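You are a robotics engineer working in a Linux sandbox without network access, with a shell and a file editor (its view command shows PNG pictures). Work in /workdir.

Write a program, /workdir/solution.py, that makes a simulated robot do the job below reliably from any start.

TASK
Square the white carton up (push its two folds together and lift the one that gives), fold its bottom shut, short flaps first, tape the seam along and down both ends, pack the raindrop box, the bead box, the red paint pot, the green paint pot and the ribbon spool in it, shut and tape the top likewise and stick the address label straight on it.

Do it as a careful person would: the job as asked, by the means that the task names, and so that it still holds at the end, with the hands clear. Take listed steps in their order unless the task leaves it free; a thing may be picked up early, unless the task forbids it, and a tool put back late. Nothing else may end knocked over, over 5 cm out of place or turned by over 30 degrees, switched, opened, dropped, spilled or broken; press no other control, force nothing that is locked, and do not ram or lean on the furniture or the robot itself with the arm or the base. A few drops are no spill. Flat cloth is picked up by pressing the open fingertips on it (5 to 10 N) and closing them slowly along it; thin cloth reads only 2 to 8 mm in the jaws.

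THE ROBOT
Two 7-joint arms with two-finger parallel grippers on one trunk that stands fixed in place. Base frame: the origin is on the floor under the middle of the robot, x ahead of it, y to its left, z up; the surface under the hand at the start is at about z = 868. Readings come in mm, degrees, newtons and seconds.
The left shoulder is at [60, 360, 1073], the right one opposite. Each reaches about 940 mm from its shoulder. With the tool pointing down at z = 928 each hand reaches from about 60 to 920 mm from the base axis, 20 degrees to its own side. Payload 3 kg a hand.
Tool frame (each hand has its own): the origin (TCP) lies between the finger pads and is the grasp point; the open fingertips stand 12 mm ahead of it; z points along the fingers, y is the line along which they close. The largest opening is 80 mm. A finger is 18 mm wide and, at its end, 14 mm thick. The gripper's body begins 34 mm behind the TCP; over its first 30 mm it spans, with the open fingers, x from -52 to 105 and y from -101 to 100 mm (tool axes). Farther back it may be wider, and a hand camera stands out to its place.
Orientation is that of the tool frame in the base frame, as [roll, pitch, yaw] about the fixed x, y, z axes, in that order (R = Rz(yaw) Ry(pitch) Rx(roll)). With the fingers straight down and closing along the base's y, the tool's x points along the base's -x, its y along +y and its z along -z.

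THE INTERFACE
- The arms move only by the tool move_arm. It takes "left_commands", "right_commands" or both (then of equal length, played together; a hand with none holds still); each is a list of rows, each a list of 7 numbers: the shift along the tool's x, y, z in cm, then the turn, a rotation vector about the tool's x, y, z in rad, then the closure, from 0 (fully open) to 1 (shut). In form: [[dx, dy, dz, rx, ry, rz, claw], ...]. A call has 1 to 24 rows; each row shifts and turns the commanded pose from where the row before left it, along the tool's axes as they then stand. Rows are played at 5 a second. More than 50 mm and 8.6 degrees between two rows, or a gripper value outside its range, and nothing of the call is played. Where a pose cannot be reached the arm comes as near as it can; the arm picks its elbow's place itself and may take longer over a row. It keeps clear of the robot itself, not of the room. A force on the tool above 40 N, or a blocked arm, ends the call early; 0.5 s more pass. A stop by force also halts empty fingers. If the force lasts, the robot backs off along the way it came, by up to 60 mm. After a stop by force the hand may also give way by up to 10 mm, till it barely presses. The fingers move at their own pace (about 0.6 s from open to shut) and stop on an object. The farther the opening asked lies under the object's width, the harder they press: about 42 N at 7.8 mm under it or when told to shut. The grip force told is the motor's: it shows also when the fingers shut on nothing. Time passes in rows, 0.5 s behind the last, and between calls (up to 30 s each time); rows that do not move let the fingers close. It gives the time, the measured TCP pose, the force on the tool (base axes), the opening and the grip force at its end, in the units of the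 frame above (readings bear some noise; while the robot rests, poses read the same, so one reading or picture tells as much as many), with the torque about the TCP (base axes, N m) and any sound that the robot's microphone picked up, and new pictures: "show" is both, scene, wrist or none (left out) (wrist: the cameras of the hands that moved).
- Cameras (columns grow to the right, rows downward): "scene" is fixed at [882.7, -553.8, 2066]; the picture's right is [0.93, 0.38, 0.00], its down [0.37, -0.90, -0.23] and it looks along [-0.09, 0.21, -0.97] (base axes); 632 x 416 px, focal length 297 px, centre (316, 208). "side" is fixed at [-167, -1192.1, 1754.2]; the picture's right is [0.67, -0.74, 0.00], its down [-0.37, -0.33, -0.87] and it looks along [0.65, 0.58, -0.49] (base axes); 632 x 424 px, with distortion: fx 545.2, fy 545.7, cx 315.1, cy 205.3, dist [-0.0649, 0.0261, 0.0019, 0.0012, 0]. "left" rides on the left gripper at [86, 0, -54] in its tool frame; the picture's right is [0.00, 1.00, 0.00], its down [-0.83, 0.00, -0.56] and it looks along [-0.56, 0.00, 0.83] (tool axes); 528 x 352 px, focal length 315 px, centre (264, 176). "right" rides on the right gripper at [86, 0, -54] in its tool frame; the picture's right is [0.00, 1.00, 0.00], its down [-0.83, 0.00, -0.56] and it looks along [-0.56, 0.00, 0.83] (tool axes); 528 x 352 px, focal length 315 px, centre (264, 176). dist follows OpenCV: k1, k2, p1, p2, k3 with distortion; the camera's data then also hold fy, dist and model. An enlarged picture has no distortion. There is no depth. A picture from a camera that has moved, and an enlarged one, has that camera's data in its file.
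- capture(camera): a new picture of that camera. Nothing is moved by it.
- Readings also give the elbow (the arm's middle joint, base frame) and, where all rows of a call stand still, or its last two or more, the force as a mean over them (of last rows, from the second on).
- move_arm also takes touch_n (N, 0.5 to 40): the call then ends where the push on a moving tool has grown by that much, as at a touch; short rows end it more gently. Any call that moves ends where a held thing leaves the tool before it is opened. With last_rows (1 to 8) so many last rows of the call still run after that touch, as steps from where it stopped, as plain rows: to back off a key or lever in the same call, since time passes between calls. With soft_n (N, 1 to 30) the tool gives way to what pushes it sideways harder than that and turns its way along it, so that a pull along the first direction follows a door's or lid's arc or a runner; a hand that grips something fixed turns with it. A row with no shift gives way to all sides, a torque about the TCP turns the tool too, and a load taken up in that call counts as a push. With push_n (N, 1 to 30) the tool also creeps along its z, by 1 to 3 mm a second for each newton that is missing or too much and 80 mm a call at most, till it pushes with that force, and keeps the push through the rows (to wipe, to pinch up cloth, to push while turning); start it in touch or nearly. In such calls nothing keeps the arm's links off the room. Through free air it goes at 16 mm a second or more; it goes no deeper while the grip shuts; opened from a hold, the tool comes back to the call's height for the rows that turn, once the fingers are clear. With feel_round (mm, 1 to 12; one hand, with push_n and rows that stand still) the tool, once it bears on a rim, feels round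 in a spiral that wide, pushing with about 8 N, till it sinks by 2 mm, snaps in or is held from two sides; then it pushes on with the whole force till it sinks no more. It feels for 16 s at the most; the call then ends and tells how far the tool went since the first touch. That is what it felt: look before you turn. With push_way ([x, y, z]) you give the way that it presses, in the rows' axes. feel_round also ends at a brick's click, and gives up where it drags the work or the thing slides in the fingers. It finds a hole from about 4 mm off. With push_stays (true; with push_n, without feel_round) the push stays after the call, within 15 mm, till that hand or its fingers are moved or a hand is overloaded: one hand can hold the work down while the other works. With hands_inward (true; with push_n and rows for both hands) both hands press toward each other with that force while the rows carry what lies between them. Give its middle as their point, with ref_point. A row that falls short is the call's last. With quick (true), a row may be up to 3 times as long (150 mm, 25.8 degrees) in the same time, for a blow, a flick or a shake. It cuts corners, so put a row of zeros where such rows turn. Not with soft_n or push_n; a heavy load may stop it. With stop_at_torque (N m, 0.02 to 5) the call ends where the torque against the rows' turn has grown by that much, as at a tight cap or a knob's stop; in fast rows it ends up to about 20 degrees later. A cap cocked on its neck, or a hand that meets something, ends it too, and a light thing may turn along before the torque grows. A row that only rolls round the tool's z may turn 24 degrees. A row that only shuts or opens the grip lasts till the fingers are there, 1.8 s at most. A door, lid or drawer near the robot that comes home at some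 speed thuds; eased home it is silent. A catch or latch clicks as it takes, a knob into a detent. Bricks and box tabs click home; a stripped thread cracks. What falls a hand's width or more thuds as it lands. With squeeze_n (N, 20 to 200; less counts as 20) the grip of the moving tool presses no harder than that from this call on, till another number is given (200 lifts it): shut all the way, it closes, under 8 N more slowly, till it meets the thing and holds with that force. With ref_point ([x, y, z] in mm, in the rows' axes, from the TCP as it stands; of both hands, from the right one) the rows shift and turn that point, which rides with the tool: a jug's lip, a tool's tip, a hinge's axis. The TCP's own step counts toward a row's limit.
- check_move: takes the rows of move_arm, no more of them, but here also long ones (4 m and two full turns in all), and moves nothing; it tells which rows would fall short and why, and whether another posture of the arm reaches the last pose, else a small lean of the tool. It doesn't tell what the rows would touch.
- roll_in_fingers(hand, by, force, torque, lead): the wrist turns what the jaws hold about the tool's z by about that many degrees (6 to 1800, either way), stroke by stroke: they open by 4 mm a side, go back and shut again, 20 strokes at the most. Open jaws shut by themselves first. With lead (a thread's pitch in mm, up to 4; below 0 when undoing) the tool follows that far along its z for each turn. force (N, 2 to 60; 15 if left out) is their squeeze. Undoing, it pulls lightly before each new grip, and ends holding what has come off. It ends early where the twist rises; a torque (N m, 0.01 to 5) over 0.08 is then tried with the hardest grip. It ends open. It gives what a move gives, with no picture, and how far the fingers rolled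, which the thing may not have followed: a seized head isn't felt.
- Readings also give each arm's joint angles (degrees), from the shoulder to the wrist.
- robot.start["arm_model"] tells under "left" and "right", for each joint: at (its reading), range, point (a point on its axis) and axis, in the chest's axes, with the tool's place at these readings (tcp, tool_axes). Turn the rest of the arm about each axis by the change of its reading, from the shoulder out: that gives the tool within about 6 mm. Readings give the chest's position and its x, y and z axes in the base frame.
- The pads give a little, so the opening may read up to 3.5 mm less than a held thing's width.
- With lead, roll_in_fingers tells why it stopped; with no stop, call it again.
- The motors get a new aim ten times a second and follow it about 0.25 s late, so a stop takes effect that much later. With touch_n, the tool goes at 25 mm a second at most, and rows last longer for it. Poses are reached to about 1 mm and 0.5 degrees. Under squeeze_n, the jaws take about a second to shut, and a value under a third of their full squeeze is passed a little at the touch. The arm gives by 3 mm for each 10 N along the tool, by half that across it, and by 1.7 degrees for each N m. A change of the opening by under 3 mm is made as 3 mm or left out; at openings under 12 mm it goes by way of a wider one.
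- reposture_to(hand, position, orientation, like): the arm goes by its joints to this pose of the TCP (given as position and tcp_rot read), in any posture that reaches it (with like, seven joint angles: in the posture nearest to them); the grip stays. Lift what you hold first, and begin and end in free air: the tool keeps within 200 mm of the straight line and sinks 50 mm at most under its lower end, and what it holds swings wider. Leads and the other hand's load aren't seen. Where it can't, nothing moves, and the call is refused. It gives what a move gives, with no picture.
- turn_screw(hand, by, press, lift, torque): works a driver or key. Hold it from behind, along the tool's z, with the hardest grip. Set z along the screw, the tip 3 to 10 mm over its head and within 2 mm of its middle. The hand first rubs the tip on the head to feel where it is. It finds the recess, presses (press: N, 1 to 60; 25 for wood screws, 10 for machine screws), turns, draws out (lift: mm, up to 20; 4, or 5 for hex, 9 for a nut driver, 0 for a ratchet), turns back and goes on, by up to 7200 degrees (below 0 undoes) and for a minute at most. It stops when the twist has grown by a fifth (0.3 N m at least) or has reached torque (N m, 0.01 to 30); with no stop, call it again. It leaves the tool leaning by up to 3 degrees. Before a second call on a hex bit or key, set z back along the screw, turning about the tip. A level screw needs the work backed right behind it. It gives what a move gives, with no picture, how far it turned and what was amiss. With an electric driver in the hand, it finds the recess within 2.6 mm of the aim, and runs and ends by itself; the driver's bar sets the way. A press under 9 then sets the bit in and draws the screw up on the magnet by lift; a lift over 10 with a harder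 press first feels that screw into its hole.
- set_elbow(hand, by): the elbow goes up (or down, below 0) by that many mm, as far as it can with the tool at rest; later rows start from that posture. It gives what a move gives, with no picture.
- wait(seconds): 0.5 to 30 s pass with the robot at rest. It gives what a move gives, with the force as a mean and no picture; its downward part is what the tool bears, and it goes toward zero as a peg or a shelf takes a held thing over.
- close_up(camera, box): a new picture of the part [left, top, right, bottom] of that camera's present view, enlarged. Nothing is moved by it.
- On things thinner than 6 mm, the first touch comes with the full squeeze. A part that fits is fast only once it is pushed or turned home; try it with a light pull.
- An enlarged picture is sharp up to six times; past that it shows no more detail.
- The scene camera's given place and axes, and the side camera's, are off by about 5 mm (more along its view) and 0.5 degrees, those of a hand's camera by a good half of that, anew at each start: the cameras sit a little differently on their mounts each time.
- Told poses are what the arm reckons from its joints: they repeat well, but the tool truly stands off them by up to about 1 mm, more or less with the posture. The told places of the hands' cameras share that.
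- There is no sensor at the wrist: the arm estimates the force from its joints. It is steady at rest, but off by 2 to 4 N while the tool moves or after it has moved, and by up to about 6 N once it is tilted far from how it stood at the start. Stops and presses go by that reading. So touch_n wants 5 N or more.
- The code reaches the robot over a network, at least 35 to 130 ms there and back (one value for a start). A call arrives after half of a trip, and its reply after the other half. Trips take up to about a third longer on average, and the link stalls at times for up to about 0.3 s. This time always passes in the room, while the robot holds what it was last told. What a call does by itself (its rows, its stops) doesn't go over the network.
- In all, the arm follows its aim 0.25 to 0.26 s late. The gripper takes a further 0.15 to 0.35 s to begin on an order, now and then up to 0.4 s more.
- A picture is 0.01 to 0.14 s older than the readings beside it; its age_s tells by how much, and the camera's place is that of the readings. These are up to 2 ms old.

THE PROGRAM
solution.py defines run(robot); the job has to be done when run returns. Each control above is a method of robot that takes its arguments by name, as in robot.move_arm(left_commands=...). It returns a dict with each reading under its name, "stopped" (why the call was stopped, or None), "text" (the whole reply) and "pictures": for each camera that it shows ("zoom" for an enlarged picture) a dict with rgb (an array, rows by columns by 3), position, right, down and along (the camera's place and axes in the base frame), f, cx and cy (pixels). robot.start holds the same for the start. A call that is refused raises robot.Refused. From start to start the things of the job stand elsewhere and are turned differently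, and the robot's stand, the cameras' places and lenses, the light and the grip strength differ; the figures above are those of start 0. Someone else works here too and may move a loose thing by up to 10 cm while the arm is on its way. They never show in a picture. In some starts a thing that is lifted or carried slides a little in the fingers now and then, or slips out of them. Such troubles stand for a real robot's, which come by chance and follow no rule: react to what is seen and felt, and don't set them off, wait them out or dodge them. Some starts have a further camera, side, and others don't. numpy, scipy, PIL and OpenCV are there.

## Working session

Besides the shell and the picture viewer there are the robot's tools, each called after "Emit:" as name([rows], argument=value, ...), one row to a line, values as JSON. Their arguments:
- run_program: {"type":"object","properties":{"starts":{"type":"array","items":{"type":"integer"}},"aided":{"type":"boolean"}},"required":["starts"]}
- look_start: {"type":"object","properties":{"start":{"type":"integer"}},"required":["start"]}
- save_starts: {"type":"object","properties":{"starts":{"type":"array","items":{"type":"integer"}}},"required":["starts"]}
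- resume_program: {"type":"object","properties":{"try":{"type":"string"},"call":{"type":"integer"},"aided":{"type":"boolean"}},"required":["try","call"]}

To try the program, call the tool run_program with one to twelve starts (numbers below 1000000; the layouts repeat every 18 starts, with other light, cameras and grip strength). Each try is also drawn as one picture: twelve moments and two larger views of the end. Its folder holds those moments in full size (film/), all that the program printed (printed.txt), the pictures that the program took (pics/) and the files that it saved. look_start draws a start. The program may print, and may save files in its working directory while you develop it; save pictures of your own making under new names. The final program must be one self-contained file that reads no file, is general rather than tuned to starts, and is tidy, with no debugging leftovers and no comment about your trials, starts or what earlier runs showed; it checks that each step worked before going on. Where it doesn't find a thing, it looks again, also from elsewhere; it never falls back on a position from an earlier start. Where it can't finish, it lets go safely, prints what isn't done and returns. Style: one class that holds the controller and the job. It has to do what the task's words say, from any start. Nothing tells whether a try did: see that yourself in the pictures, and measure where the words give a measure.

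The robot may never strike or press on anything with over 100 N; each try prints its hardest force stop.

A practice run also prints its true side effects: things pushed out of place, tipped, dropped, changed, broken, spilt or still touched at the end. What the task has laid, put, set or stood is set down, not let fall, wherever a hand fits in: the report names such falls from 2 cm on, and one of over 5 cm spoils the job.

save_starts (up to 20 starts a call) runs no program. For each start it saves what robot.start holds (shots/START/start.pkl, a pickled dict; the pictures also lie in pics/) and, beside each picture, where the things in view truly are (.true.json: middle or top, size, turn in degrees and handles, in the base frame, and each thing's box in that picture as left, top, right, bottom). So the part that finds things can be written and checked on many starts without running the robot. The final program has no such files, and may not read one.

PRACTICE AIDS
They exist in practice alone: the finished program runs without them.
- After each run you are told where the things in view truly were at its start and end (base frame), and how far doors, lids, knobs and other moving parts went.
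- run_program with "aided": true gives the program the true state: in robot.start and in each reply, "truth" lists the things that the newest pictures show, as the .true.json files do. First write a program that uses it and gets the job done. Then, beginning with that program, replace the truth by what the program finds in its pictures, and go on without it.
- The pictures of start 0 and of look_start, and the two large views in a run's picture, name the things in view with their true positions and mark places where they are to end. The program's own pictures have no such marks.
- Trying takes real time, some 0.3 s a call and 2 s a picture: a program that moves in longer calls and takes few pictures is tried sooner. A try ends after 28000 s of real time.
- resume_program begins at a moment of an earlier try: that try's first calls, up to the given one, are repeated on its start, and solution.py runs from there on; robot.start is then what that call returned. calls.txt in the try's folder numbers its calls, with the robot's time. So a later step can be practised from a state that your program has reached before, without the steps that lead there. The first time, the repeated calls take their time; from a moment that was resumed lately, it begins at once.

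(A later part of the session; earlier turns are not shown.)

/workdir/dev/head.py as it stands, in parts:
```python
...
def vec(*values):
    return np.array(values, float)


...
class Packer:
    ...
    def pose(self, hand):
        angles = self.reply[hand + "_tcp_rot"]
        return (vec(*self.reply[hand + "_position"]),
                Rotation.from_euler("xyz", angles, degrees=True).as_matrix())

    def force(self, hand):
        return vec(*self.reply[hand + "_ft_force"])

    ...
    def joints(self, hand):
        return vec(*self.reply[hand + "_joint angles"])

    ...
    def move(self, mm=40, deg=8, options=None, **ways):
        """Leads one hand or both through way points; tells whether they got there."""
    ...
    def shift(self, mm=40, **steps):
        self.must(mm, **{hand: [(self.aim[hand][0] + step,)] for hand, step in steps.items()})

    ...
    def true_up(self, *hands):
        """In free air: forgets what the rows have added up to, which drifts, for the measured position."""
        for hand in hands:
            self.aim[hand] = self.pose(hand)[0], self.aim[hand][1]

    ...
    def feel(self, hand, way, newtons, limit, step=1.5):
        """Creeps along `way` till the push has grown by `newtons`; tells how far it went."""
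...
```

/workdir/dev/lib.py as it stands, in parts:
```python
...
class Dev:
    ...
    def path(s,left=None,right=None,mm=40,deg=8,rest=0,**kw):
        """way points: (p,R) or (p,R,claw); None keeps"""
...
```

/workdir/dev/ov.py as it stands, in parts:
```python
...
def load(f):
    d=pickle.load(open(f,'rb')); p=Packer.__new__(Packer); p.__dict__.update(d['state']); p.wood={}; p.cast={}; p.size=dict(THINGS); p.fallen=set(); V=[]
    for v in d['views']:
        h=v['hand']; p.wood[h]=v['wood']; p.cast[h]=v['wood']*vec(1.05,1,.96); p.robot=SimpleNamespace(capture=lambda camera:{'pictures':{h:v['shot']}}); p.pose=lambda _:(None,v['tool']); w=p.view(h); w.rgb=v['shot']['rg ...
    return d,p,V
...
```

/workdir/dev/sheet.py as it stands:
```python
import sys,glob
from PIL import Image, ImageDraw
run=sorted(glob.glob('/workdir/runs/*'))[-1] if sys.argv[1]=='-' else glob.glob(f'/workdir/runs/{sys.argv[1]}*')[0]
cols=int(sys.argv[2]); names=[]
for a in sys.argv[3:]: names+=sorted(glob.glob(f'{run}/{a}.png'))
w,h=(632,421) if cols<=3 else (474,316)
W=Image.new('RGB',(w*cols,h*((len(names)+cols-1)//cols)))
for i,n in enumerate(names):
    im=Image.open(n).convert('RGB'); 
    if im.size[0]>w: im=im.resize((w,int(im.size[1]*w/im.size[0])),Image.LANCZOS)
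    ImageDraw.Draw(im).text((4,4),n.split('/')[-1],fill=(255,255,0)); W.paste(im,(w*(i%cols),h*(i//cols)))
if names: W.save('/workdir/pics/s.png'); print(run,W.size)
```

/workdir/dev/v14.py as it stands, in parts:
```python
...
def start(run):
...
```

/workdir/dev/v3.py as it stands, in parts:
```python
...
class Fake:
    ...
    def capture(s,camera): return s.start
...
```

View /workdir/pics/s.png

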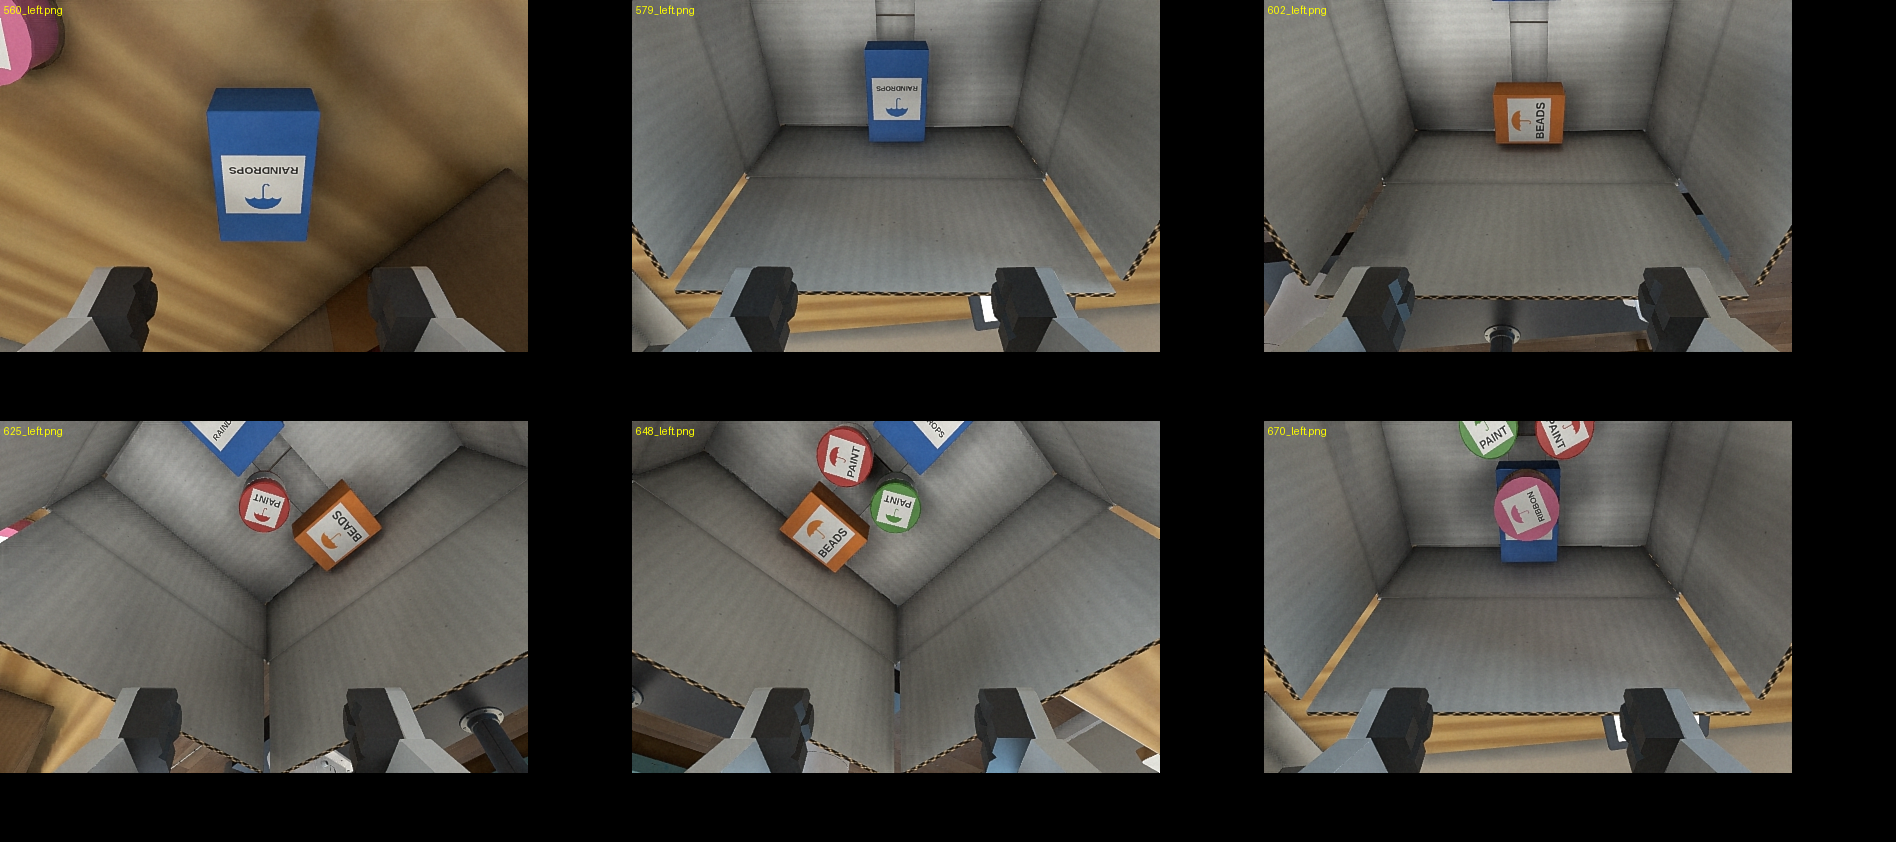

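```bash
cd /workdir/dev; for s in 9010 9008; do ls ../runs/118_start$s/pics | grep png | sort -n | sed 's/.png//' | tr '\n' ' '; echo; done; ls ../runs/118_start9010/film; cat ../runs/118_start9010/pics/005_left.json | head -30
```

```text
000_left 000_right 000_scene 000_side 005_left 006_right 009_left 010_right 012_left 013_right 017_left 019_left 022_left 027_right 051_left 053_left 059_right 084_left 087_left 092_right 115_left 119_left 120_right 146_left 147_right 152_left 153_right 214_left 215_right 247_left 248_right 320_left 321_right 324_right 343_right 346_right 351_right 354_right 356_right 359_right 372_right 436_left 437_right 441_right 446_right 485_left 487_left 489_left 491_left 493_left 497_left 498_right 523_left 524_right 529_left 539_left 543_left 566_left 570_left 590_left 594_left 616_left 635_left 638_left 658_left 661_left 679_left 684_left 702_left 705_left 725_left 730_left 731_right 757_left 758_right 831_left 832_right 835_right 854_right 857_right 862_right 865_right 868_right 870_right 883_right 947_left 948_right 952_right 957_right 961_left 968_left 1013_left 1014_right 
000_left 000_right 000_scene 000_side 006_left 007_right 009_left 010_right 013_left 014_right 018_left 020_left 022_left 025_left 028_left 050_left 053_left 056_left 083_left 105_left 109_left 110_right 137_left 138_right 143_left 144_right 204_left 205_right 236_left 237_right 306_left 307_right 310_right 331_right 335_right 340_right 343_right 345_right 347_right 366_right 428_left 429_right 433_right 439_right 479_left 482_left 484_left 486_left 488_left 491_left 492_right 517_left 518_right 522_left 543_left 547_left 569_left 588_left 591_left 610_left 614_left 634_left 638_left 657_left 660_left 678_left 683_left 684_right 710_left 711_right 783_left 784_right 787_right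 806_right 809_right 814_right 824_left 825_right 829_left 830_right 833_right 835_right 851_right 854_right 859_right 862_right 864_right 866_right 881_right 945_left 946_right 950_right 955_right 957_right 961_left 967_left 1020_left 1021_right 
00_0s.png
01_51s.png
02_105s.png
03_155s.png
04_244s.png
05_378s.png
06_577s.png
07_755s.png
08_931s.png
09_1087s.png
10_1340s.png
11_1573s.png
{"position": [304.5, 59.8, 1307.3], "right": [-0.0042, 1.0, 0.0019], "down": [0.8468, 0.0025, 0.5319], "along": [0.5319, 0.0038, -0.8468], "f": 315.2, "cx": 264.0, "cy": 176.0, "age_s": 0.034}
```

View /workdir/runs/118_start9010/film.png

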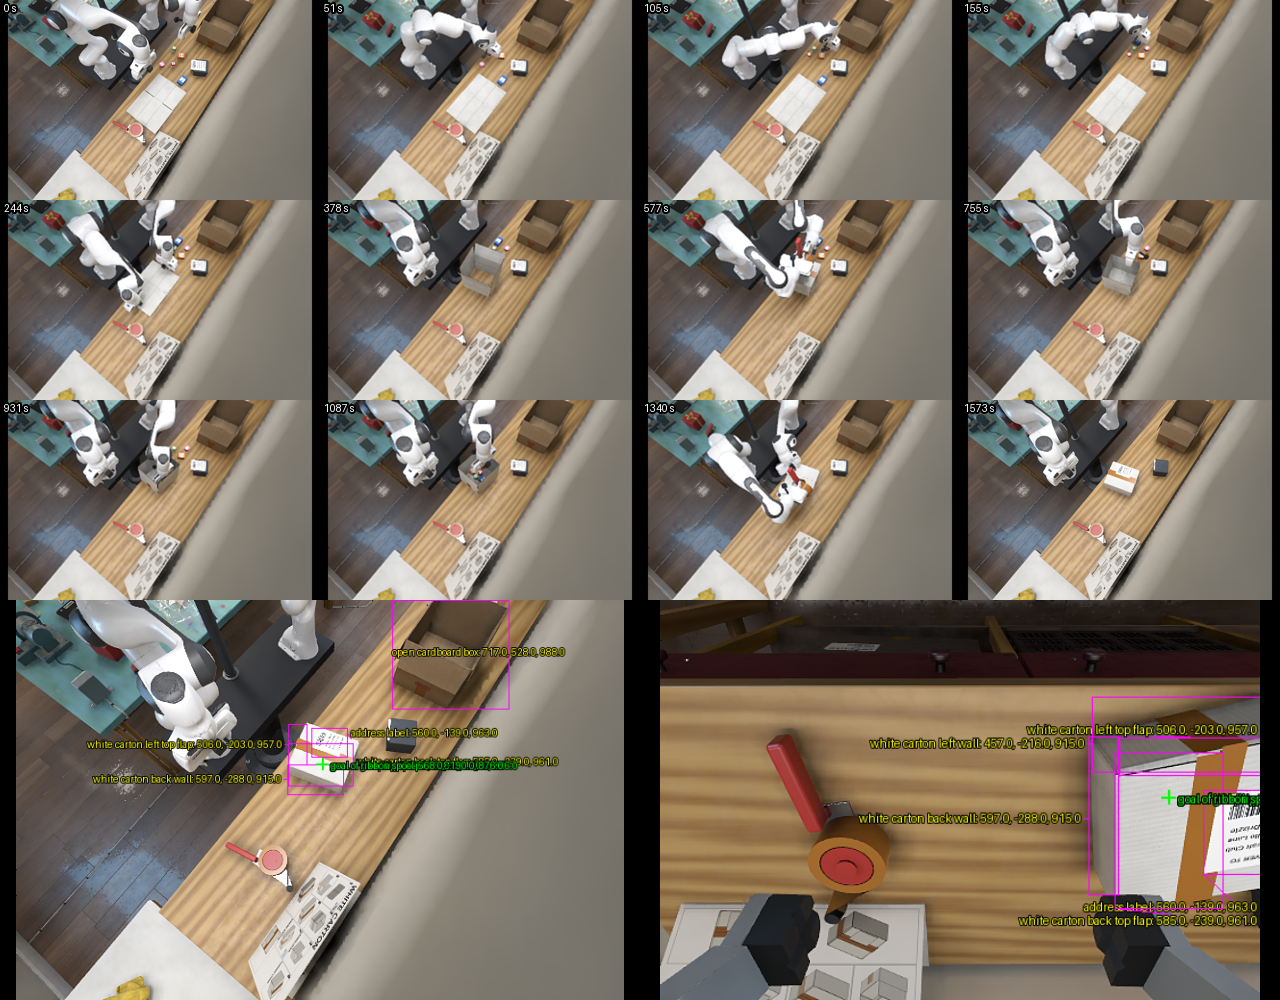

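```bash
cd /workdir/dev; python3 sheet.py 118_start9010 4 'pics/523_left' 'pics/529_left' 'pics/539_left' 'pics/543_left' 'pics/566_left' 'pics/570_left' 'pics/590_left' 'pics/594_left' 'pics/616_left' 'pics/635_left' 'pics/638_left' 'pics/658_left'; python3 - <<'EOF'
import json,glob,os
for r in ('9010',):
    L=open(f'/workdir/runs/118_start{r}/calls.txt').read().splitlines()
    caps=[l for l in L if 'capture' in l]
    P=sorted((int(os.path.basename(f).split('_')[0]),f) for f in glob.glob(f'/workdir/runs/118_start{r}/pics/*.json') if not os.path.basename(f).startswith('000'))
    for c,(n,f) in zip(caps,P):
        if 520<n<730: print(c,n,json.load(open(f))['position'])
    print('\n'.join(L[485:580]))
EOF
```

```text
/workdir/runs/118_start9010 (1896, 948)
472 793.0 s capture 523 [316.2, 82.3, 1300.5]
473 793.2 s capture 524 [317.0, -432.2, 1298.2]
477 802.0 s capture 529 [460.9, 126.7, 1034.6]
487 818.0 s capture 539 [463.4, 125.1, 1034.4]
491 822.5 s capture 543 [481.0, 202.8, 1166.1]
513 848.7 s capture 566 [482.7, 121.9, 1033.9]
517 853.2 s capture 570 [481.9, 191.0, 1165.9]
537 877.9 s capture 590 [481.3, 135.0, 1034.3]
541 882.3 s capture 594 [483.0, 180.6, 1166.3]
562 908.0 s capture 616 [482.5, 124.0, 1034.3]
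580 941.1 s capture 635 [486.4, -164.8, 1166.1]
583 945.6 s capture 638 [526.8, 194.2, 1034.4]
602 984.7 s capture 658 [576.0, -179.4, 1166.6]
605 990.7 s capture 661 [448.3, 128.8, 1038.1]
623 1024.7 s capture 679 [572.9, -215.2, 1166.2]
627 1034.7 s capture 684 [391.4, 128.6, 1038.1]
645 1069.1 s capture 702 [584.4, -144.0, 1166.6]
648 1074.6 s capture 705 [506.1, 261.6, 1026.3]
667 1107.5 s capture 725 [485.5, -165.4, 1165.3]
486 817.8 s move_arm
487 818.0 s capture
488 820.0 s move_arm
489 821.2 s move_arm
490 822.4 s move_arm
491 822.5 s capture
492 824.5 s move_arm
493 826.4 s move_arm
494 829.4 s move_arm
495 830.2 s move_arm
496 831.1 s move_arm
497 831.9 s move_arm
498 832.8 s move_arm
499 833.6 s move_arm
500 834.4 s move_arm
501 835.3 s move_arm
502 836.1 s move_arm
503 836.9 s move_arm
504 837.8 s move_arm
505 838.6 s move_arm
506 839.5 s move_arm
507 840.3 s move_arm
508 841.6 s move_arm
509 843.5 s move_arm
510 845.3 s move_arm
511 846.7 s move_arm
512 848.6 s move_arm
513 848.7 s capture
514 850.7 s move_arm
515 851.7 s move_arm
516 852.9 s move_arm
517 853.2 s capture
518 855.0 s move_arm
519 856.9 s move_arm
520 859.9 s move_arm
521 860.8 s move_arm
522 861.7 s move_arm
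523 862.5 s move_arm
524 863.4 s move_arm
525 864.2 s move_arm
526 865.1 s move_arm
527 865.9 s move_arm
528 866.8 s move_arm
529 867.6 s move_arm
530 868.5 s move_arm
531 869.3 s move_arm
532 870.5 s move_arm
533 872.4 s move_arm
534 874.2 s move_arm
535 875.8 s move_arm
536 877.6 s move_arm
537 877.9 s capture
538 879.9 s move_arm
539 880.9 s move_arm
540 882.1 s move_arm
541 882.3 s capture
542 884.1 s move_arm
543 886.0 s move_arm
544 889.0 s move_arm
545 889.8 s move_arm
546 890.7 s move_arm
547 891.5 s move_arm
548 892.4 s move_arm
549 893.2 s move_arm
550 894.0 s move_arm
551 894.9 s move_arm
552 895.7 s move_arm
553 896.5 s move_arm
554 897.4 s move_arm
555 898.2 s move_arm
556 899.0 s move_arm
557 900.9 s move_arm
558 902.7 s move_arm
559 904.6 s move_arm
560 906.0 s move_arm
561 907.9 s move_arm
562 908.0 s capture
563 909.0 s move_arm
564 912.0 s move_arm
565 913.8 s move_arm
566 915.1 s move_arm
567 917.7 s move_arm
568 921.1 s move_arm
569 929.3 s move_arm
570 930.2 s move_arm
571 931.2 s move_arm
572 932.1 s move_arm
573 933.0 s move_arm
574 933.9 s move_arm
575 934.7 s move_arm
576 935.5 s move_arm
577 937.4 s move_arm
578 939.9 s move_arm
579 941.0 s move_arm
580 941.1 s capture
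```

View /workdir/pics/s.png

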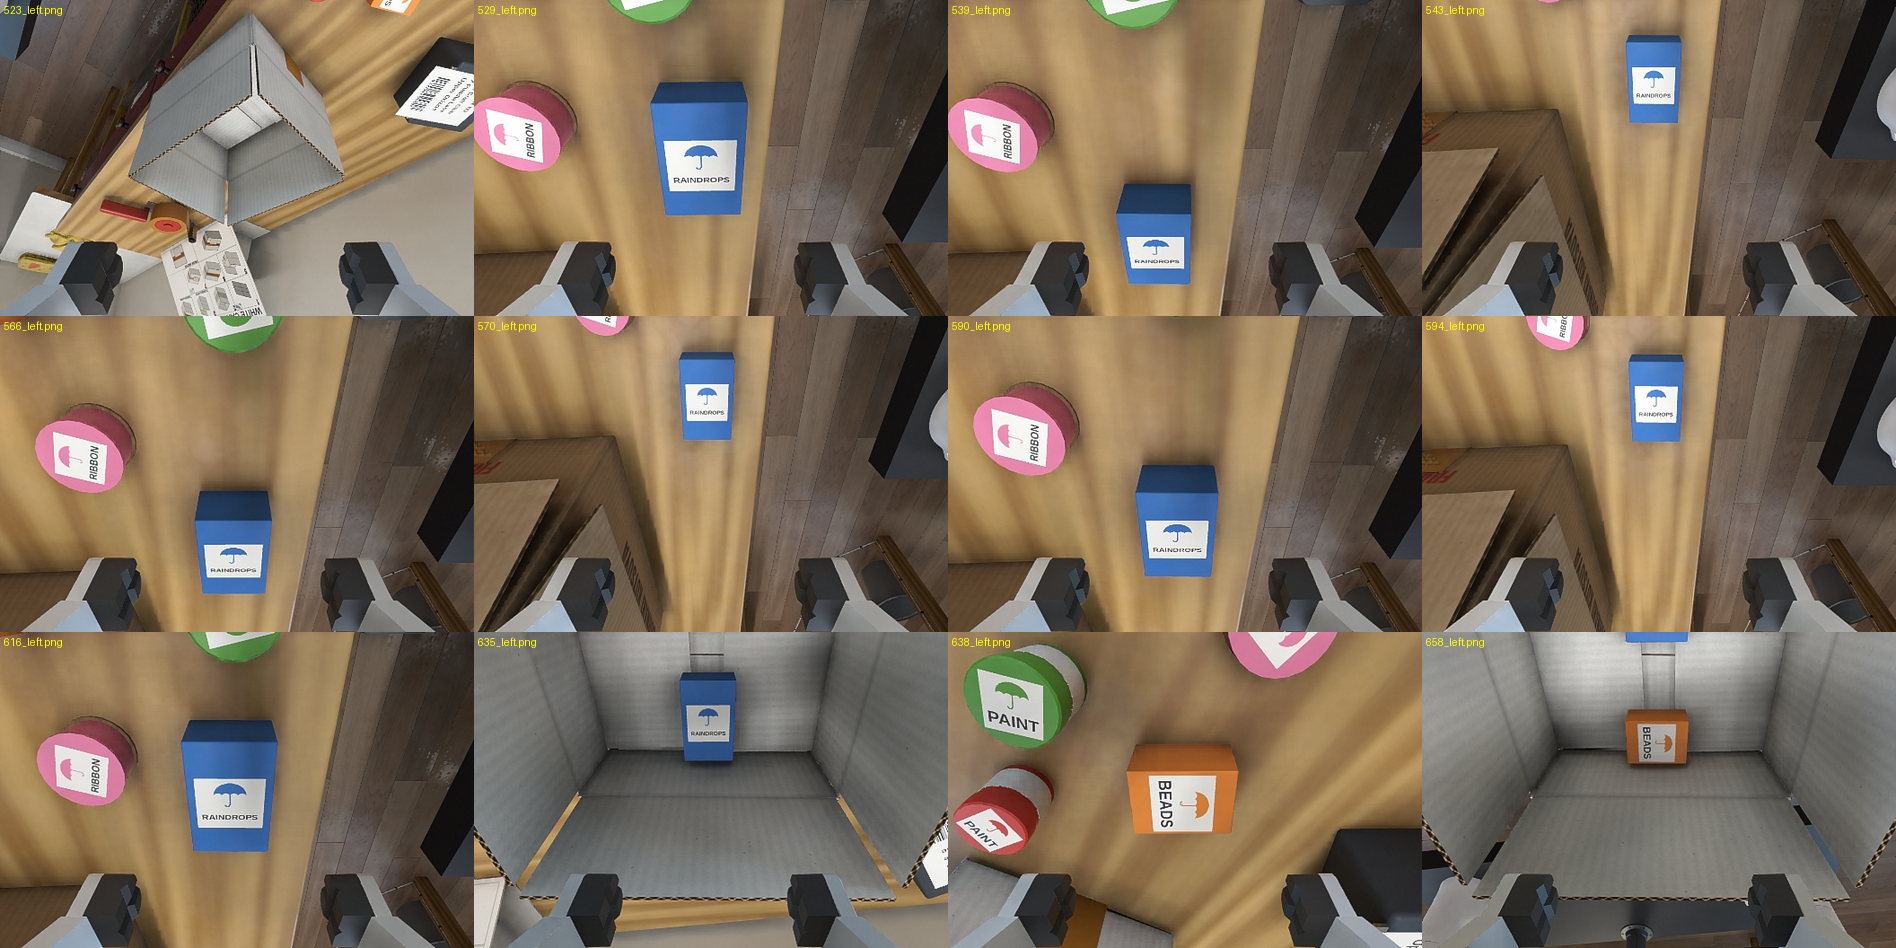

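```bash
cd /workdir; cmp solution.py dev/bak/solution_118.py && cat > solution.py <<'EOF'
def run(robot):
    s = robot.start
    print(s["text"][:900])
EOF
```

```text
(no output)
```

Emit:
resume_program(try="118_start9010", call=508)

```text
start 9010: the program ran to its end; ended at 842 s after 0 calls; force stops 1, the hardest at 40 N; side effects: order raindrops is still touched; picture: runs/119_start9010/film.png
truly, at the start (base frame, mm): white carton middle [648.0, -262.0, 870.0], turned -92.0 degrees; raindrop box middle [709.0, -88.0, 884.0], turned 175.0 degrees; white carton inside top [608.0, -260.0, 971.0], turned -92.0 degrees; bead box middle [573.0, 106.0, 885.0], turned -63.0 degrees; red paint pot middle [564.0, -9.0, 890.0], turned -129.0 degrees; green paint pot middle [482.0, 126.0, 890.0], turned 12.0 degrees; ribbon spool middle [481.0, -62.0, 881.0], turned 162.0 degrees; address label middle [753.0, 78.0, 943.0], turned -62.0 degrees; white carton left bottom flap middle [556.0, -243.0, 877.0], turned to 0.0 degrees (shut 90.0, open 0.0); white carton front bottom flap middle [552.0, -258.0, 870.0], turned to 0.0 degrees (shut 90.0, open 0.0); white carton left wall middle [649.0, -247.0, 877.0], turned to 2.0 degrees (shut 90.0, open 0.0); white carton back bottom flap middle [544.0, -458.0, 881.0], turned to 0.0 degrees (shut 90.0, open 0.0); label feeder middle [773.0, 88.0, 905.0], turned -62.0 degrees; white carton right bottom flap middle [547.0, -473.0, 873.0], turned to -0.0 degrees (shut 90.0, open 0.0); white carton back wall middle [640.0, -461.0, 881.0], turned to 178.0 degrees (shut 90.0, open 0.0); white carton left top flap middle [741.0, -250.0, 877.0], turned to 0.0 degrees (shut 90.0, open 0.0)
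truly, at the end (base frame, mm): white carton middle [431.0, -160.0, 915.0], turned 80.0 degrees; raindrop box middle [484.0, 289.0, 884.0], turned 180.0 degrees; white carton inside top [531.0, -177.0, 876.0], turned 80.0 degrees; bead box middle [573.0, 106.0, 885.0], turned -63.0 degrees; red paint pot middle [481.0, 46.0, 890.0], turned -39.0 degrees; green paint pot middle [482.0, 126.0, 890.0], turned 12.0 degrees; ribbon spool middle [570.0, 207.0, 881.0], turned -108.0 degrees; address label middle [753.0, 78.0, 943.0], turned -62.0 degrees; second bench drawer middle [606.0, 483.0, 695.0], slid to 0.0 (shut 0.0, open 360.0); white carton left top flap middle [512.0, -289.0, 1008.0], turned to 0.0 degrees (shut 90.0, open 0.0); open cardboard box middle [717.0, 528.0, 988.0], turned -87.0 degrees; white carton right wall middle [551.0, -59.0, 916.0], turned to 88.1 degrees (shut 90.0, open 0.0); label feeder middle [773.0, 88.0, 905.0], turned -62.0 degrees; white carton right top flap middle [551.0, -59.0, 1008.0], turned to -0.0 degrees (shut 90.0, open 0.0); white carton left wall middle [512.0, -289.0, 916.0], turned to 88.1 degrees (shut 90.0, open 0.0); white carton front top flap middle [430.0, -160.0, 1012.0], turned to -0.7 degrees (shut 90.0, open 0.0)
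truly, parts that move: white carton left bottom flap turns from 90 (shut) to 0 (open) degrees: 0 at the start, 0 to 107.3 on the way, 89.8 at the end; white carton front bottom flap turns from 90 (shut) to 0 (open) degrees: 0 at the start, -22.2 to 90.2 on the way, 89.9 at the end; white carton left wall turns from 90 (shut) to 0 (open) degrees: 2 at the start, 2 to 103.6 on the way, 88.1 at the end; white carton back bottom flap turns from 90 (shut) to 0 (open) degrees: 0 at the start, -23.6 to 90.2 on the way, 89.8 at the end; white carton right bottom flap turns from 90 (shut) to 0 (open) degrees: -0 at the start, -0.9 to 107 on the way, 89.8 at the end; white carton back wall turns from 90 (shut) to 0 (open) degrees: 178 at the start, 76.4 to 178 on the way, 91.9 at the end; white carton left top flap turns from 90 (shut) to 0 (open) degrees: 0 at the start, 0 to 0 on the way, 0 at the end; third bench drawer slides from 0 (shut) to 360 (open) mm: 0 at the start, 0 to 0 on the way, 0 at the end
time_s: 841.6
left_position: [484.0, 287.6, 912.1]
left_tcp_rot: [180.0, -0.1, -105.1]
left_ft_force: [-0.5, 1.4, 1.2]
left_ft_torque: [-0.24, -0.16, -0.13]
left_gripper_width: 7.5
left_grip_force: 0.0
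left_joint angles: [-9.5, -4.0, 19.5, 150.3, 2.6, 33.6, 82.7]
left_elbow: [118.9, 342.1, 1393.9]
right_position: [379.4, -480.6, 1229.4]
right_tcp_rot: [179.9, 0.0, 179.9]
right_ft_force: [-2.0, 0.5, -2.1]
right_ft_torque: [-0.05, -0.17, 0.06]
right_gripper_width: 79.6
right_grip_force: 0.1
right_joint angles: [-19.0, -38.8, -1.2, 131.3, -0.6, 87.5, -19.8]
right_elbow: [-66.9, -318.0, 1371.1]
left joints allow a turn about the tool's z of: [290.0, -30.0]
chest position: [0.1, -0.0, 1072.9]
chest axes: [[1.0, 0.0, 0.0], [0.0, 1.0, 0.0], [0.0, 0.0, 1.0]]
stops so far: 1, the hardest at 40 N
stopped in row 3 (left hand): the force on the tool passed its limit at 40 N (the readings are from af
```

```bash
cd /workdir/dev; cat > tdrag.py <<'EOF'
import sys
src=''.join(open(f).read() for f in ('head.py','job.py','job2.py','see.py'))
src+='''

def run(robot):
    me = Packer(robot)
    def show(t):
        print(t, me.pose("left")[0], me.force("left"), me.reply["left_ft_torque"], me.reply["stopped"], [ (t["name"], t.get("middle")) for t in me.reply.get("truth", []) if "raindrop" in t["name"]] if isinstance(me.reply.get("truth"), list) else "")
    show("start")
    print(me.reply["text"][-400:])
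'''+open(sys.argv[1]).read()
open('../solution.py','w').write(src)
EOF
cat > /tmp/body.py <<'EOF'
    me.aim["left"] = me.aim["left"][0] + vec(0, 0, -2.7), me.aim["left"][1]
    for k in range(14):
        me.move(left=[(me.aim["left"][0] + vec(0, -3, 0),)])
        show(k)
    robot.capture(camera="left")
EOF
python3 tdrag.py /tmp/body.py
```

```text
(no output)
```

Emit:
resume_program(try="118_start9010", call=507)

```text
start 9010: the program ran to its end; ended at 852 s after 15 calls; force stops 0; side effects: order raindrops is still touched; picture: runs/120_start9010/film.png
truly, at the start (base frame, mm): white carton middle [648.0, -262.0, 870.0], turned -92.0 degrees; raindrop box middle [709.0, -88.0, 884.0], turned 175.0 degrees; white carton inside top [608.0, -260.0, 971.0], turned -92.0 degrees; bead box middle [573.0, 106.0, 885.0], turned -63.0 degrees; red paint pot middle [564.0, -9.0, 890.0], turned -129.0 degrees; green paint pot middle [482.0, 126.0, 890.0], turned 12.0 degrees; ribbon spool middle [481.0, -62.0, 881.0], turned 162.0 degrees; address label middle [753.0, 78.0, 943.0], turned -62.0 degrees; white carton left bottom flap middle [556.0, -243.0, 877.0], turned to 0.0 degrees (shut 90.0, open 0.0); white carton front bottom flap middle [552.0, -258.0, 870.0], turned to 0.0 degrees (shut 90.0, open 0.0); white carton left wall middle [649.0, -247.0, 877.0], turned to 2.0 degrees (shut 90.0, open 0.0); white carton back bottom flap middle [544.0, -458.0, 881.0], turned to 0.0 degrees (shut 90.0, open 0.0); label feeder middle [773.0, 88.0, 905.0], turned -62.0 degrees; white carton right bottom flap middle [547.0, -473.0, 873.0], turned to -0.0 degrees (shut 90.0, open 0.0); white carton back wall middle [640.0, -461.0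, 881.0], turned to 178.0 degrees (shut 90.0, open 0.0); white carton left top flap middle [741.0, -250.0, 877.0], turned to 0.0 degrees (shut 90.0, open 0.0)
truly, at the end (base frame, mm): white carton middle [431.0, -160.0, 915.0], turned 80.0 degrees; raindrop box middle [485.0, 259.0, 884.0], turned 180.0 degrees; white carton inside top [531.0, -177.0, 876.0], turned 80.0 degrees; bead box middle [573.0, 106.0, 885.0], turned -63.0 degrees; red paint pot middle [481.0, 46.0, 890.0], turned -39.0 degrees; green paint pot middle [482.0, 126.0, 890.0], turned 12.0 degrees; ribbon spool middle [570.0, 207.0, 881.0], turned -108.0 degrees; address label middle [753.0, 78.0, 943.0], turned -62.0 degrees; white carton left top flap middle [512.0, -289.0, 1008.0], turned to 0.0 degrees (shut 90.0, open 0.0); white carton right wall middle [551.0, -59.0, 916.0], turned to 88.1 degrees (shut 90.0, open 0.0); second bench drawer middle [606.0, 483.0, 695.0], slid to 0.0 (shut 0.0, open 360.0); label feeder middle [773.0, 88.0, 905.0], turned -62.0 degrees; white carton right top flap middle [551.0, -59.0, 1008.0], turned to -0.0 degrees (shut 90.0, open 0.0); open cardboard box middle [717.0, 528.0, 988.0], turned -87.0 degrees; white carton right bottom flap middle [544.0, -109.0, 874.0], turned to 89.8 degrees (shut 90.0, open 0.0); white carton left wall middle [512.0, -289.0, 916.0], turned to 88.1 degrees (shut 90.0, open 0.0)
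truly, parts that move: white carton left bottom flap turns from 90 (shut) to 0 (open) degrees: 0 at the start, 0 to 107.3 on the way, 89.8 at the end; white carton front bottom flap turns from 90 (shut) to 0 (open) degrees: 0 at the start, -22.2 to 90.2 on the way, 89.9 at the end; white carton left wall turns from 90 (shut) to 0 (open) degrees: 2 at the start, 2 to 103.6 on the way, 88.1 at the end; white carton back bottom flap turns from 90 (shut) to 0 (open) degrees: 0 at the start, -23.6 to 90.2 on the way, 89.8 at the end; white carton right bottom flap turns from 90 (shut) to 0 (open) degrees: -0 at the start, -0.9 to 107 on the way, 89.8 at the end; white carton back wall turns from 90 (shut) to 0 (open) degrees: 178 at the start, 76.4 to 178 on the way, 91.9 at the end; white carton left top flap turns from 90 (shut) to 0 (open) degrees: 0 at the start, 0 to 0 on the way, 0 at the end; third bench drawer slides from 0 (shut) to 360 (open) mm: 0 at the start, 0 to 0 on the way, 0 at the end
start [482.7 302.  911.9] [-2.7  0.  11.1] [-0.02, 0.01, -0.12] None 
ight_ft_force: [-1.9, 0.6, -2.2]
right_ft_torque: [-0.05, -0.21, 0.05]
right_gripper_width: 79.6
right_grip_force: 0.1
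right_joint angles: [-19.0, -38.8, -1.2, 131.3, -0.6, 87.5, -19.8]
right_elbow: [-66.9, -318.0, 1371.1]
left joints allow a turn about the tool's z of: [290.0, -40.0]
chest position: [-0.1, -0.1, 1072.9]
chest axes: [[1.0, 0.0, 0.0002], [0.0, 1.0, 0.0001], [-0.0002, -0.0001, 1.0]]
0 [483.4 300.7 911.8] [-2.5  4.  10.4] [-0.08, -0.07, -0.12] None 
1 [483.8 297.6 911.7] [0.  3.9 9.5] [-0.12, -0.02, -0.15] None 
2 [483.8 294.7 911.9] [-0.8  4.6  9.6] [-0.16, 0.03, -0.05] None 
3 [484.3 291.1 911.8] [1.6 2.4 9. ] [-0.18, 0.14, -0.09] None 
4 [484.  288.5 911.9] [1.  5.6 8.9] [-0.19, 0.14, -0.09] None 
5 [484.3 285.1 911.9] [-0.1  4.8  9.6] [-0.13, 0.08, -0.11] None 
6 [484.6 281.9 911.8] [-0.1  5.1  9. ] [-0.13, 0.1, -0.12] None 
7 [484.2 278.5 912. ] [-1.   3.6  9.5] [-0.12, 0.01, -0.17] None 
8 [484.2 276.2 911.8] [-0.1  4.9  9.7] [-0.18, 0.05, -0.16] None 
9 [484.2 273.3 911.7] [0.1 4.8 9.3] [-0.21, 0.06, -0.13] None 
10 [484.5 270.8 911.9] [1.4 5.2 8.8] [-0.16, 0.1, -0.17] None 
11 [484.4 266.6 911.9] [0.6 4.9 9.1] [-0.11, 0.14, -0.17] None 
12 [484.3 264.2 911.7] [0.9 5.6 9.2] [-0.19, 0.19, -0.15] None 
13 [484.7 260.6 911.8] [1.3 4.2 9.2] [-0.21, 0.18, -0.15] None
```

```bash
cd /workdir/dev; cat > /tmp/body.py <<'EOF'
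    me.aim["left"] = me.aim["left"][0] + vec(0, 0, -2.7), me.aim["left"][1]
    def regrip():
        me.shift(left=8 * Z)
        me.true_up("left")
        me.feel("left", -Z, 8, 18, step=1)
    for tag, mm, opt in (("touch", 10, {"touch_n": 15}), ("5mm", 5, None), ("3mm", 3, None), ("10mm", 10, None)):
        for way in (-1, 1):
            t = me.reply["time_s"]
            ok = me.move(mm=mm, deg=2, options=opt, left=[(me.aim["left"][0] + vec(0, 50 * way, 0),)])
            show((tag, way, ok, round(me.reply["time_s"] - t, 1), me.joints("left").tolist()))
            regrip()
EOF
python3 tdrag.py /tmp/body.py; sed -i '/print(me.reply\["text"\]\[-400:\])/d' ../solution.py tdrag.py
```

```text
(no output)
```

Emit:
resume_program(try="118_start9010", call=507)

```text
start 9010: the program ran to its end; ended at 929 s after 86 calls; force stops 2, the hardest at 40 N; side effects: order raindrops is still touched; picture: runs/121_start9010/film.png
truly, at the start (base frame, mm): white carton middle [648.0, -262.0, 870.0], turned -92.0 degrees; raindrop box middle [709.0, -88.0, 884.0], turned 175.0 degrees; white carton inside top [608.0, -260.0, 971.0], turned -92.0 degrees; bead box middle [573.0, 106.0, 885.0], turned -63.0 degrees; red paint pot middle [564.0, -9.0, 890.0], turned -129.0 degrees; green paint pot middle [482.0, 126.0, 890.0], turned 12.0 degrees; ribbon spool middle [481.0, -62.0, 881.0], turned 162.0 degrees; address label middle [753.0, 78.0, 943.0], turned -62.0 degrees; white carton left bottom flap middle [556.0, -243.0, 877.0], turned to 0.0 degrees (shut 90.0, open 0.0); white carton front bottom flap middle [552.0, -258.0, 870.0], turned to 0.0 degrees (shut 90.0, open 0.0); white carton left wall middle [649.0, -247.0, 877.0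], turned to 2.0 degrees (shut 90.0, open 0.0); white carton back bottom flap middle [544.0, -458.0, 881.0], turned to 0.0 degrees (shut 90.0, open 0.0); label feeder middle [773.0, 88.0, 905.0], turned -62.0 degrees; white carton right bottom flap middle [547.0, -473.0, 873.0], turned to -0.0 degrees (shut 90.0, open 0.0); white carton back wall middle [640.0, -461.0, 881.0], turned to 178.0 degrees (shut 90.0, open 0.0); white carton left top flap middle [741.0, -250.0, 877.0], turned to 0.0 degrees (shut 90.0, open 0.0)
truly, at the end (base frame, mm): white carton middle [431.0, -160.0, 915.0], turned 80.0 degrees; raindrop box middle [489.0, 306.0, 884.0], turned 179.0 degrees; white carton inside top [531.0, -177.0, 876.0], turned 80.0 degrees; bead box middle [573.0, 106.0, 885.0], turned -63.0 degrees; red paint pot middle [481.0, 46.0, 890.0], turned -39.0 degrees; green paint pot middle [482.0, 126.0, 890.0], turned 12.0 degrees; ribbon spool middle [570.0, 207.0, 881.0], turned -108.0 degrees; address label middle [753.0, 78.0, 943.0], turned -62.0 degrees; second bench drawer middle [606.0, 483.0, 695.0], slid to 0.0 (shut 0.0, open 360.0); white carton left top flap middle [512.0, -289.0, 1008.0], turned to 0.0 degrees (shut 90.0, open 0.0); open cardboard box middle [717.0, 528.0, 988.0], turned -87.0 degrees; label feeder middle [773.0, 88.0, 905.0], turned -62.0 degrees; white carton right wall middle [551.0, -59.0, 916.0], turned to 88.1 degrees (shut 90.0, open 0.0); white carton right top flap middle [551.0, -59.0, 1008.0], turned to -0.0 degrees (shut 90.0, open 0.0); white carton left wall middle [512.0, -289.0, 916.0], turned to 88.1 degrees (shut 90.0, open 0.0); white carton front top flap middle [430.0, -160.0, 1012.0], turned to -0.7 degrees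 (shut 90.0, open 0.0)
truly, parts that move: white carton left bottom flap turns from 90 (shut) to 0 (open) degrees: 0 at the start, 0 to 0 on the way, 0 at the end; white carton front bottom flap turns from 90 (shut) to 0 (open) degrees: 0 at the start, 0 to 0 on the way, 0 at the end; white carton left wall turns from 90 (shut) to 0 (open) degrees: 2 at the start, 2 to 88.1 on the way, 88.1 at the end; white carton back bottom flap turns from 90 (shut) to 0 (open) degrees: 0 at the start, 0 to 0 on the way, 0 at the end; white carton right bottom flap turns from 90 (shut) to 0 (open) degrees: -0 at the start, -0 to 89.8 on the way, 89.8 at the end; white carton back wall turns from 90 (shut) to 0 (open) degrees: 178 at the start, 178 to 178 on the way, 178 at the end; white carton left top flap turns from 90 (shut) to 0 (open) degrees: 0 at the start, 0 to 0 on the way, 0 at the end; second bench drawer slides from 0 (shut) to 360 (open) mm: 0 at the start, 0 to 0 on the way, 0 at the end
start [482.7 302.  911.9] [-2.7  0.  11.1] [-0.02, 0.01, -0.12] None 
('touch', -1, False, 3.1, [-7.3, -2.9, 21.8, 149.0, 2.1, 33.8, 87.6]) [483.8 252.4 912. ] [1.3 0.6 1.4] [-0.16, 0.12, -0.08] stopped in row 5 (left hand): the force on the tool changed by as much as was asked; the commanded pose now lies on the row's line, as far along as the tool got 
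('touch', 1, True, 2.7, [-10.0, -4.2, 18.1, 150.6, 2.4, 33.4, 80.9]) [484.8 302.3 912. ] [-0.4 -3.9  6.8] [0.24, -0.02, -0.04] None 
('5mm', -1, True, 2.6, [-7.0, -2.8, 21.3, 148.9, 1.8, 33.7, 87.6]) [484.7 254.  911.9] [0.7 4.6 8.8] [-0.31, 0.17, -0.11] None 
('5mm', 1, True, 2.7, [-9.7, -4.2, 17.7, 150.6, 2.4, 33.4, 80.9]) [484.7 302.  911.8] [ 2.2 -5.2  8.1] [0.11, 0.06, -0.07] None 
('3mm', -1, True, 4.2, [-6.6, -2.7, 20.8, 148.8, 1.7, 33.7, 87.7]) [485.1 253.9 911.7] [1.  3.8 8.4] [-0.18, -0.04, -0.16] None 
('3mm', 1, True, 4.0, [-9.2, -4.1, 17.3, 150.6, 2.4, 33.4, 81.0]) [484.7 301.7 911.9] [-0.3 -4.5  7.2] [0.08, 0.04, -0.06] None 
('10mm', -1, False, 1.6, [-7.3, -3.4, 19.4, 149.7, 2.2, 33.6, 85.2]) [484.4 271.3 911.8] [-3.5 -0.1  5.1] [-0.21, -0.16, -0.04] stopped in row 5 (left hand): the force on the tool passed its limit at 40 N (the readings are from after the stop); the commanded pose is now the measured one 
('10mm', 1, False, 1.6, [-9.0, -4.3, 16.9, 150.6, 2.4, 33.5, 80.8]) [484.2 303.6 912.1] [ 0.1 -0.8  1.4] [0.03, -0.12, -0.12] stopped in row 5 (left hand): the force on the tool passed its limit at 40 N (the readings are from after the stop); the commanded pose is now the measured one
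```

```bash
cd /workdir/dev; python3 - <<'EOF'
import json,glob,os
for r,lo,hi in (('118_start9008',547,569),('117_start8018',524,546),('117_start8018',550,571),('117_start8018',618,629)):
    L=open(f'/workdir/runs/{r}/calls.txt').read().splitlines()
    caps=[int(l.split()[0]) for l in L if 'capture' in l]
    P=sorted(int(os.path.basename(f).split('_')[0]) for f in glob.glob(f'/workdir/runs/{r}/pics/*.json') if not os.path.basename(f).startswith('000'))
    m=dict(zip(P,caps)); T=[0]+[float(l.split()[1]) for l in L]
    print(r,[(k,round(T[k]-T[k-1],1)) for k in range(m[lo],m[hi]+1)])
EOF
cat > ../solution.py <<'EOF'
def run(robot):
    print([l for l in robot.start["text"].splitlines() if "stop" in l])
EOF
```

```text
118_start9008 [(497, 0.0), (498, 3.1), (499, 1.7), (500, 3.0), (501, 0.7), (502, 0.8), (503, 0.7), (504, 0.8), (505, 0.7), (506, 0.8), (507, 0.7), (508, 0.8), (509, 0.7), (510, 0.8), (511, 0.7), (512, 0.8), (513, 1.1), (514, 1.7), (515, 1.8), (516, 3.4), (517, 1.7), (518, 0.0)]
117_start8018 [(473, 0.1), (474, 3.9), (475, 1.8), (476, 2.9), (477, 0.8), (478, 0.9), (479, 0.8), (480, 0.8), (481, 0.8), (482, 0.8), (483, 0.9), (484, 1.5), (485, 0.8), (486, 0.8), (487, 0.9), (488, 0.8), (489, 1.0), (490, 1.9), (491, 1.8), (492, 3.4), (493, 1.8), (494, 0.1)]
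117_start8018 [(498, 0.1), (499, 4.1), (500, 1.8), (501, 3.0), (502, 0.8), (503, 0.8), (504, 0.8), (505, 0.8), (506, 0.9), (507, 0.8), (508, 0.8), (509, 0.9), (510, 0.8), (511, 0.8), (512, 0.8), (513, 0.8), (514, 1.8), (515, 1.9), (516, 1.8), (517, 3.4), (518, 1.8), (519, 0.1)]
117_start8018 [(564, 0.1), (565, 0.9), (566, 2.9), (567, 1.9), (568, 1.2), (569, 1.2), (570, 1.8), (571, 2.5), (572, 0.8), (573, 1.8), (574, 0.1)]
```

Emit:
resume_program(try="118_start9008", call=513)

```text
start 9008: the program ran to its end; ended at 756 s after 0 calls; force stops 1, the hardest at 40 N; side effects: order raindrops is still touched; picture: runs/122_start9008/film.png
truly, at the start (base frame, mm): raindrop box middle [450.0, 10.0, 884.0], turned -150.0 degrees; white carton inside top [520.0, -280.0, 971.0], turned -90.0 degrees; bead box middle [606.0, -15.0, 885.0], turned -148.0 degrees; red paint pot middle [426.0, 121.0, 890.0], turned 10.0 degrees; green paint pot middle [607.0, 82.0, 890.0], turned 20.0 degrees; ribbon spool middle [508.0, 117.0, 881.0], turned 32.0 degrees; address label middle [708.0, -50.0, 943.0], turned -90.0 degrees; white carton left bottom flap middle [468.0, -265.0, 877.0], turned to 0.0 degrees (shut 90.0, open 0.0); white carton front bottom flap middle [464.0, -280.0, 870.0], turned to 0.0 degrees (shut 90.0, open 0.0); white carton left wall middle [560.0, -265.0, 877.0], turned to 2.0 degrees (shut 90.0, open 0.0); label feeder middle [731.0, -50.0, 905.0], turned -90.0 degrees; white carton back bottom flap middle [464.0, -480.0, 881.0], turned to 0.0 degrees (shut 90.0, open 0.0); white carton right bottom flap middle [468.0, -495.0, 873.0], turned to -0.0 degrees (shut 90.0, open 0.0); white carton back wall middle [560.0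, -480.0, 881.0], turned to 178.0 degrees (shut 90.0, open 0.0); white carton left top flap middle [652.0, -265.0, 877.0], turned to 0.0 degrees (shut 90.0, open 0.0); white carton front top flap middle [656.0, -280.0, 870.0], turned to 0.0 degrees (shut 90.0, open 0.0)
truly, at the end (base frame, mm): white carton middle [404.0, -181.0, 915.0], turned 77.0 degrees; raindrop box middle [480.0, 58.0, 884.0], turned -90.0 degrees; white carton inside top [503.0, -205.0, 876.0], turned 77.0 degrees; bead box middle [657.0, 164.0, 885.0], turned -90.0 degrees; red paint pot middle [426.0, 121.0, 890.0], turned 10.0 degrees; green paint pot middle [607.0, 82.0, 890.0], turned 20.0 degrees; ribbon spool middle [508.0, 117.0, 881.0], turned 32.0 degrees; address label middle [708.0, -50.0, 943.0], turned -90.0 degrees; white carton right wall middle [531.0, -88.0, 916.0], turned to 88.1 degrees (shut 90.0, open 0.0); white carton right top flap middle [530.0, -88.0, 1008.0], turned to -0.0 degrees (shut 90.0, open 0.0); white carton right bottom flap middle [520.0, -138.0, 874.0], turned to 89.8 degrees (shut 90.0, open 0.0); white carton front bottom flap middle [453.0, -193.0, 870.0], turned to 89.9 degrees (shut 90.0, open 0.0); white carton front top flap middle [403.0, -181.0, 1012.0], turned to -0.8 degrees (shut 90.0, open 0.0); label feeder middle [731.0, -50.0, 905.0], turned -90.0 degrees; white carton back bottom flap middle [554.0, -210.0, 870.0], turned to 89.8 degrees (shut 90.0, open 0.0); white carton left top flap middle [477.0, -315.0, 1008.0], turned to 0.0 degrees (shut 90.0, open 0.0)
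truly, parts that move: white carton left bottom flap turns from 90 (shut) to 0 (open) degrees: 0 at the start, 0 to 107 on the way, 89.8 at the end; white carton front bottom flap turns from 90 (shut) to 0 (open) degrees: 0 at the start, -22.9 to 90.2 on the way, 89.9 at the end; white carton left wall turns from 90 (shut) to 0 (open) degrees: 2 at the start, 2 to 103.8 on the way, 88.1 at the end; white carton back bottom flap turns from 90 (shut) to 0 (open) degrees: 0 at the start, -23.2 to 90.2 on the way, 89.8 at the end; white carton right bottom flap turns from 90 (shut) to 0 (open) degrees: -0 at the start, -0.8 to 105.2 on the way, 89.8 at the end; white carton back wall turns from 90 (shut) to 0 (open) degrees: 178 at the start, 76.2 to 178 on the way, 91.9 at the end; white carton left top flap turns from 90 (shut) to 0 (open) degrees: 0 at the start, 0 to 0 on the way, 0 at the end; white carton front top flap turns from 90 (shut) to 0 (open) degrees: 0 at the start, -1.6 to 4.9 on the way, -0.8 at the end
['stops so far: 1, the hardest at 40 N']
```

```bash
cd /workdir/dev; python3 sheet.py 118_start9008 4 'pics/806_right' 'pics/809_right' 'pics/814_right' 'pics/825_right' 'pics/833_right' 'pics/835_right' 'pics/851_right' 'pics/955_right'; cp ../pics/s.png ../pics/s1.png; for s in 9013 9014 9016; do ls ../runs/118_start$s/pics | grep png | sort -n | sed 's/.png//' | tr '\n' ' ' | sed 's/_left/L/g;s/_right/R/g'; echo; done
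```

```text
/workdir/runs/118_start9008 (1896, 632)
000L 000R 000_scene 000_side 005L 006R 008L 009R 011L 012R 016L 018L 021L 023L 027L 053L 076L 078L 082L 104L 108L 109R 137L 138R 143L 144R 208L 209R 239L 240R 311L 312R 315R 333R 336R 342R 345R 347R 349R 365R 430L 431R 435R 440R 479L 481L 483L 485L 487L 492L 493R 518L 519R 523L 542L 545L 565L 568L 588L 592L 607L 610L 629L 634L 635R 663L 664R 738L 739R 742R 759R 762R 767R 778L 779R 782L 783R 786R 788R 804R 807R 812R 816R 818R 820R 834R 898L 899R 903R 908R 910R 915L 921L 965L 966R 
000L 000R 000_scene 000_side 004L 005R 007L 008R 010L 011R 015L 017L 020L 022L 028R 053L 056L 061R 085L 089L 090R 117L 118R 123L 124R 186L 187R 219L 220R 293L 294R 297R 316R 319R 325R 328R 330R 332R 349R 415L 416R 420R 425R 465L 467L 469L 471L 473L 476L 477R 505L 506R 510L 529L 532L 552L 555L 574L 578L 597L 600L 619L 624L 625R 652L 653R 726L 727R 730R 749R 752R 757R 760R 762R 764R 778R 853L 854R 857L 858R 861R 878R 881R 886R 889R 891R 893R 908R 975L 976R 980R 985R 989L 995L 1043L 1044R 
000L 000R 000_scene 000_side 005L 006R 008L 009R 011L 012R 016L 018L 022L 044L 047L 052R 076L 078L 084R 107L 111R 114R 137L 140L 141R 171L 172R 176L 177R 239L 240R 271L 272R 343L 344R 347R 366R 369R 375R 378R 380R 382R 400R 464L 465R 470R 475R 515L 517L 519L 521L 523L 526L 527R 555L 556R 560L 579L 582L 602L 605L 625L 629L 648L 651L 670L 675L 676R 701L 702R 778L 779R 783R 800R 803R 808R 811R 813R 815R 833R 909L 910R 913L 914R 917R 934R 937R 942R 945R 947R 949R 962R 1025L 1026R 1030R 1036R 1061L 1062R 1065L 1071L 1120L 1121R 
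```

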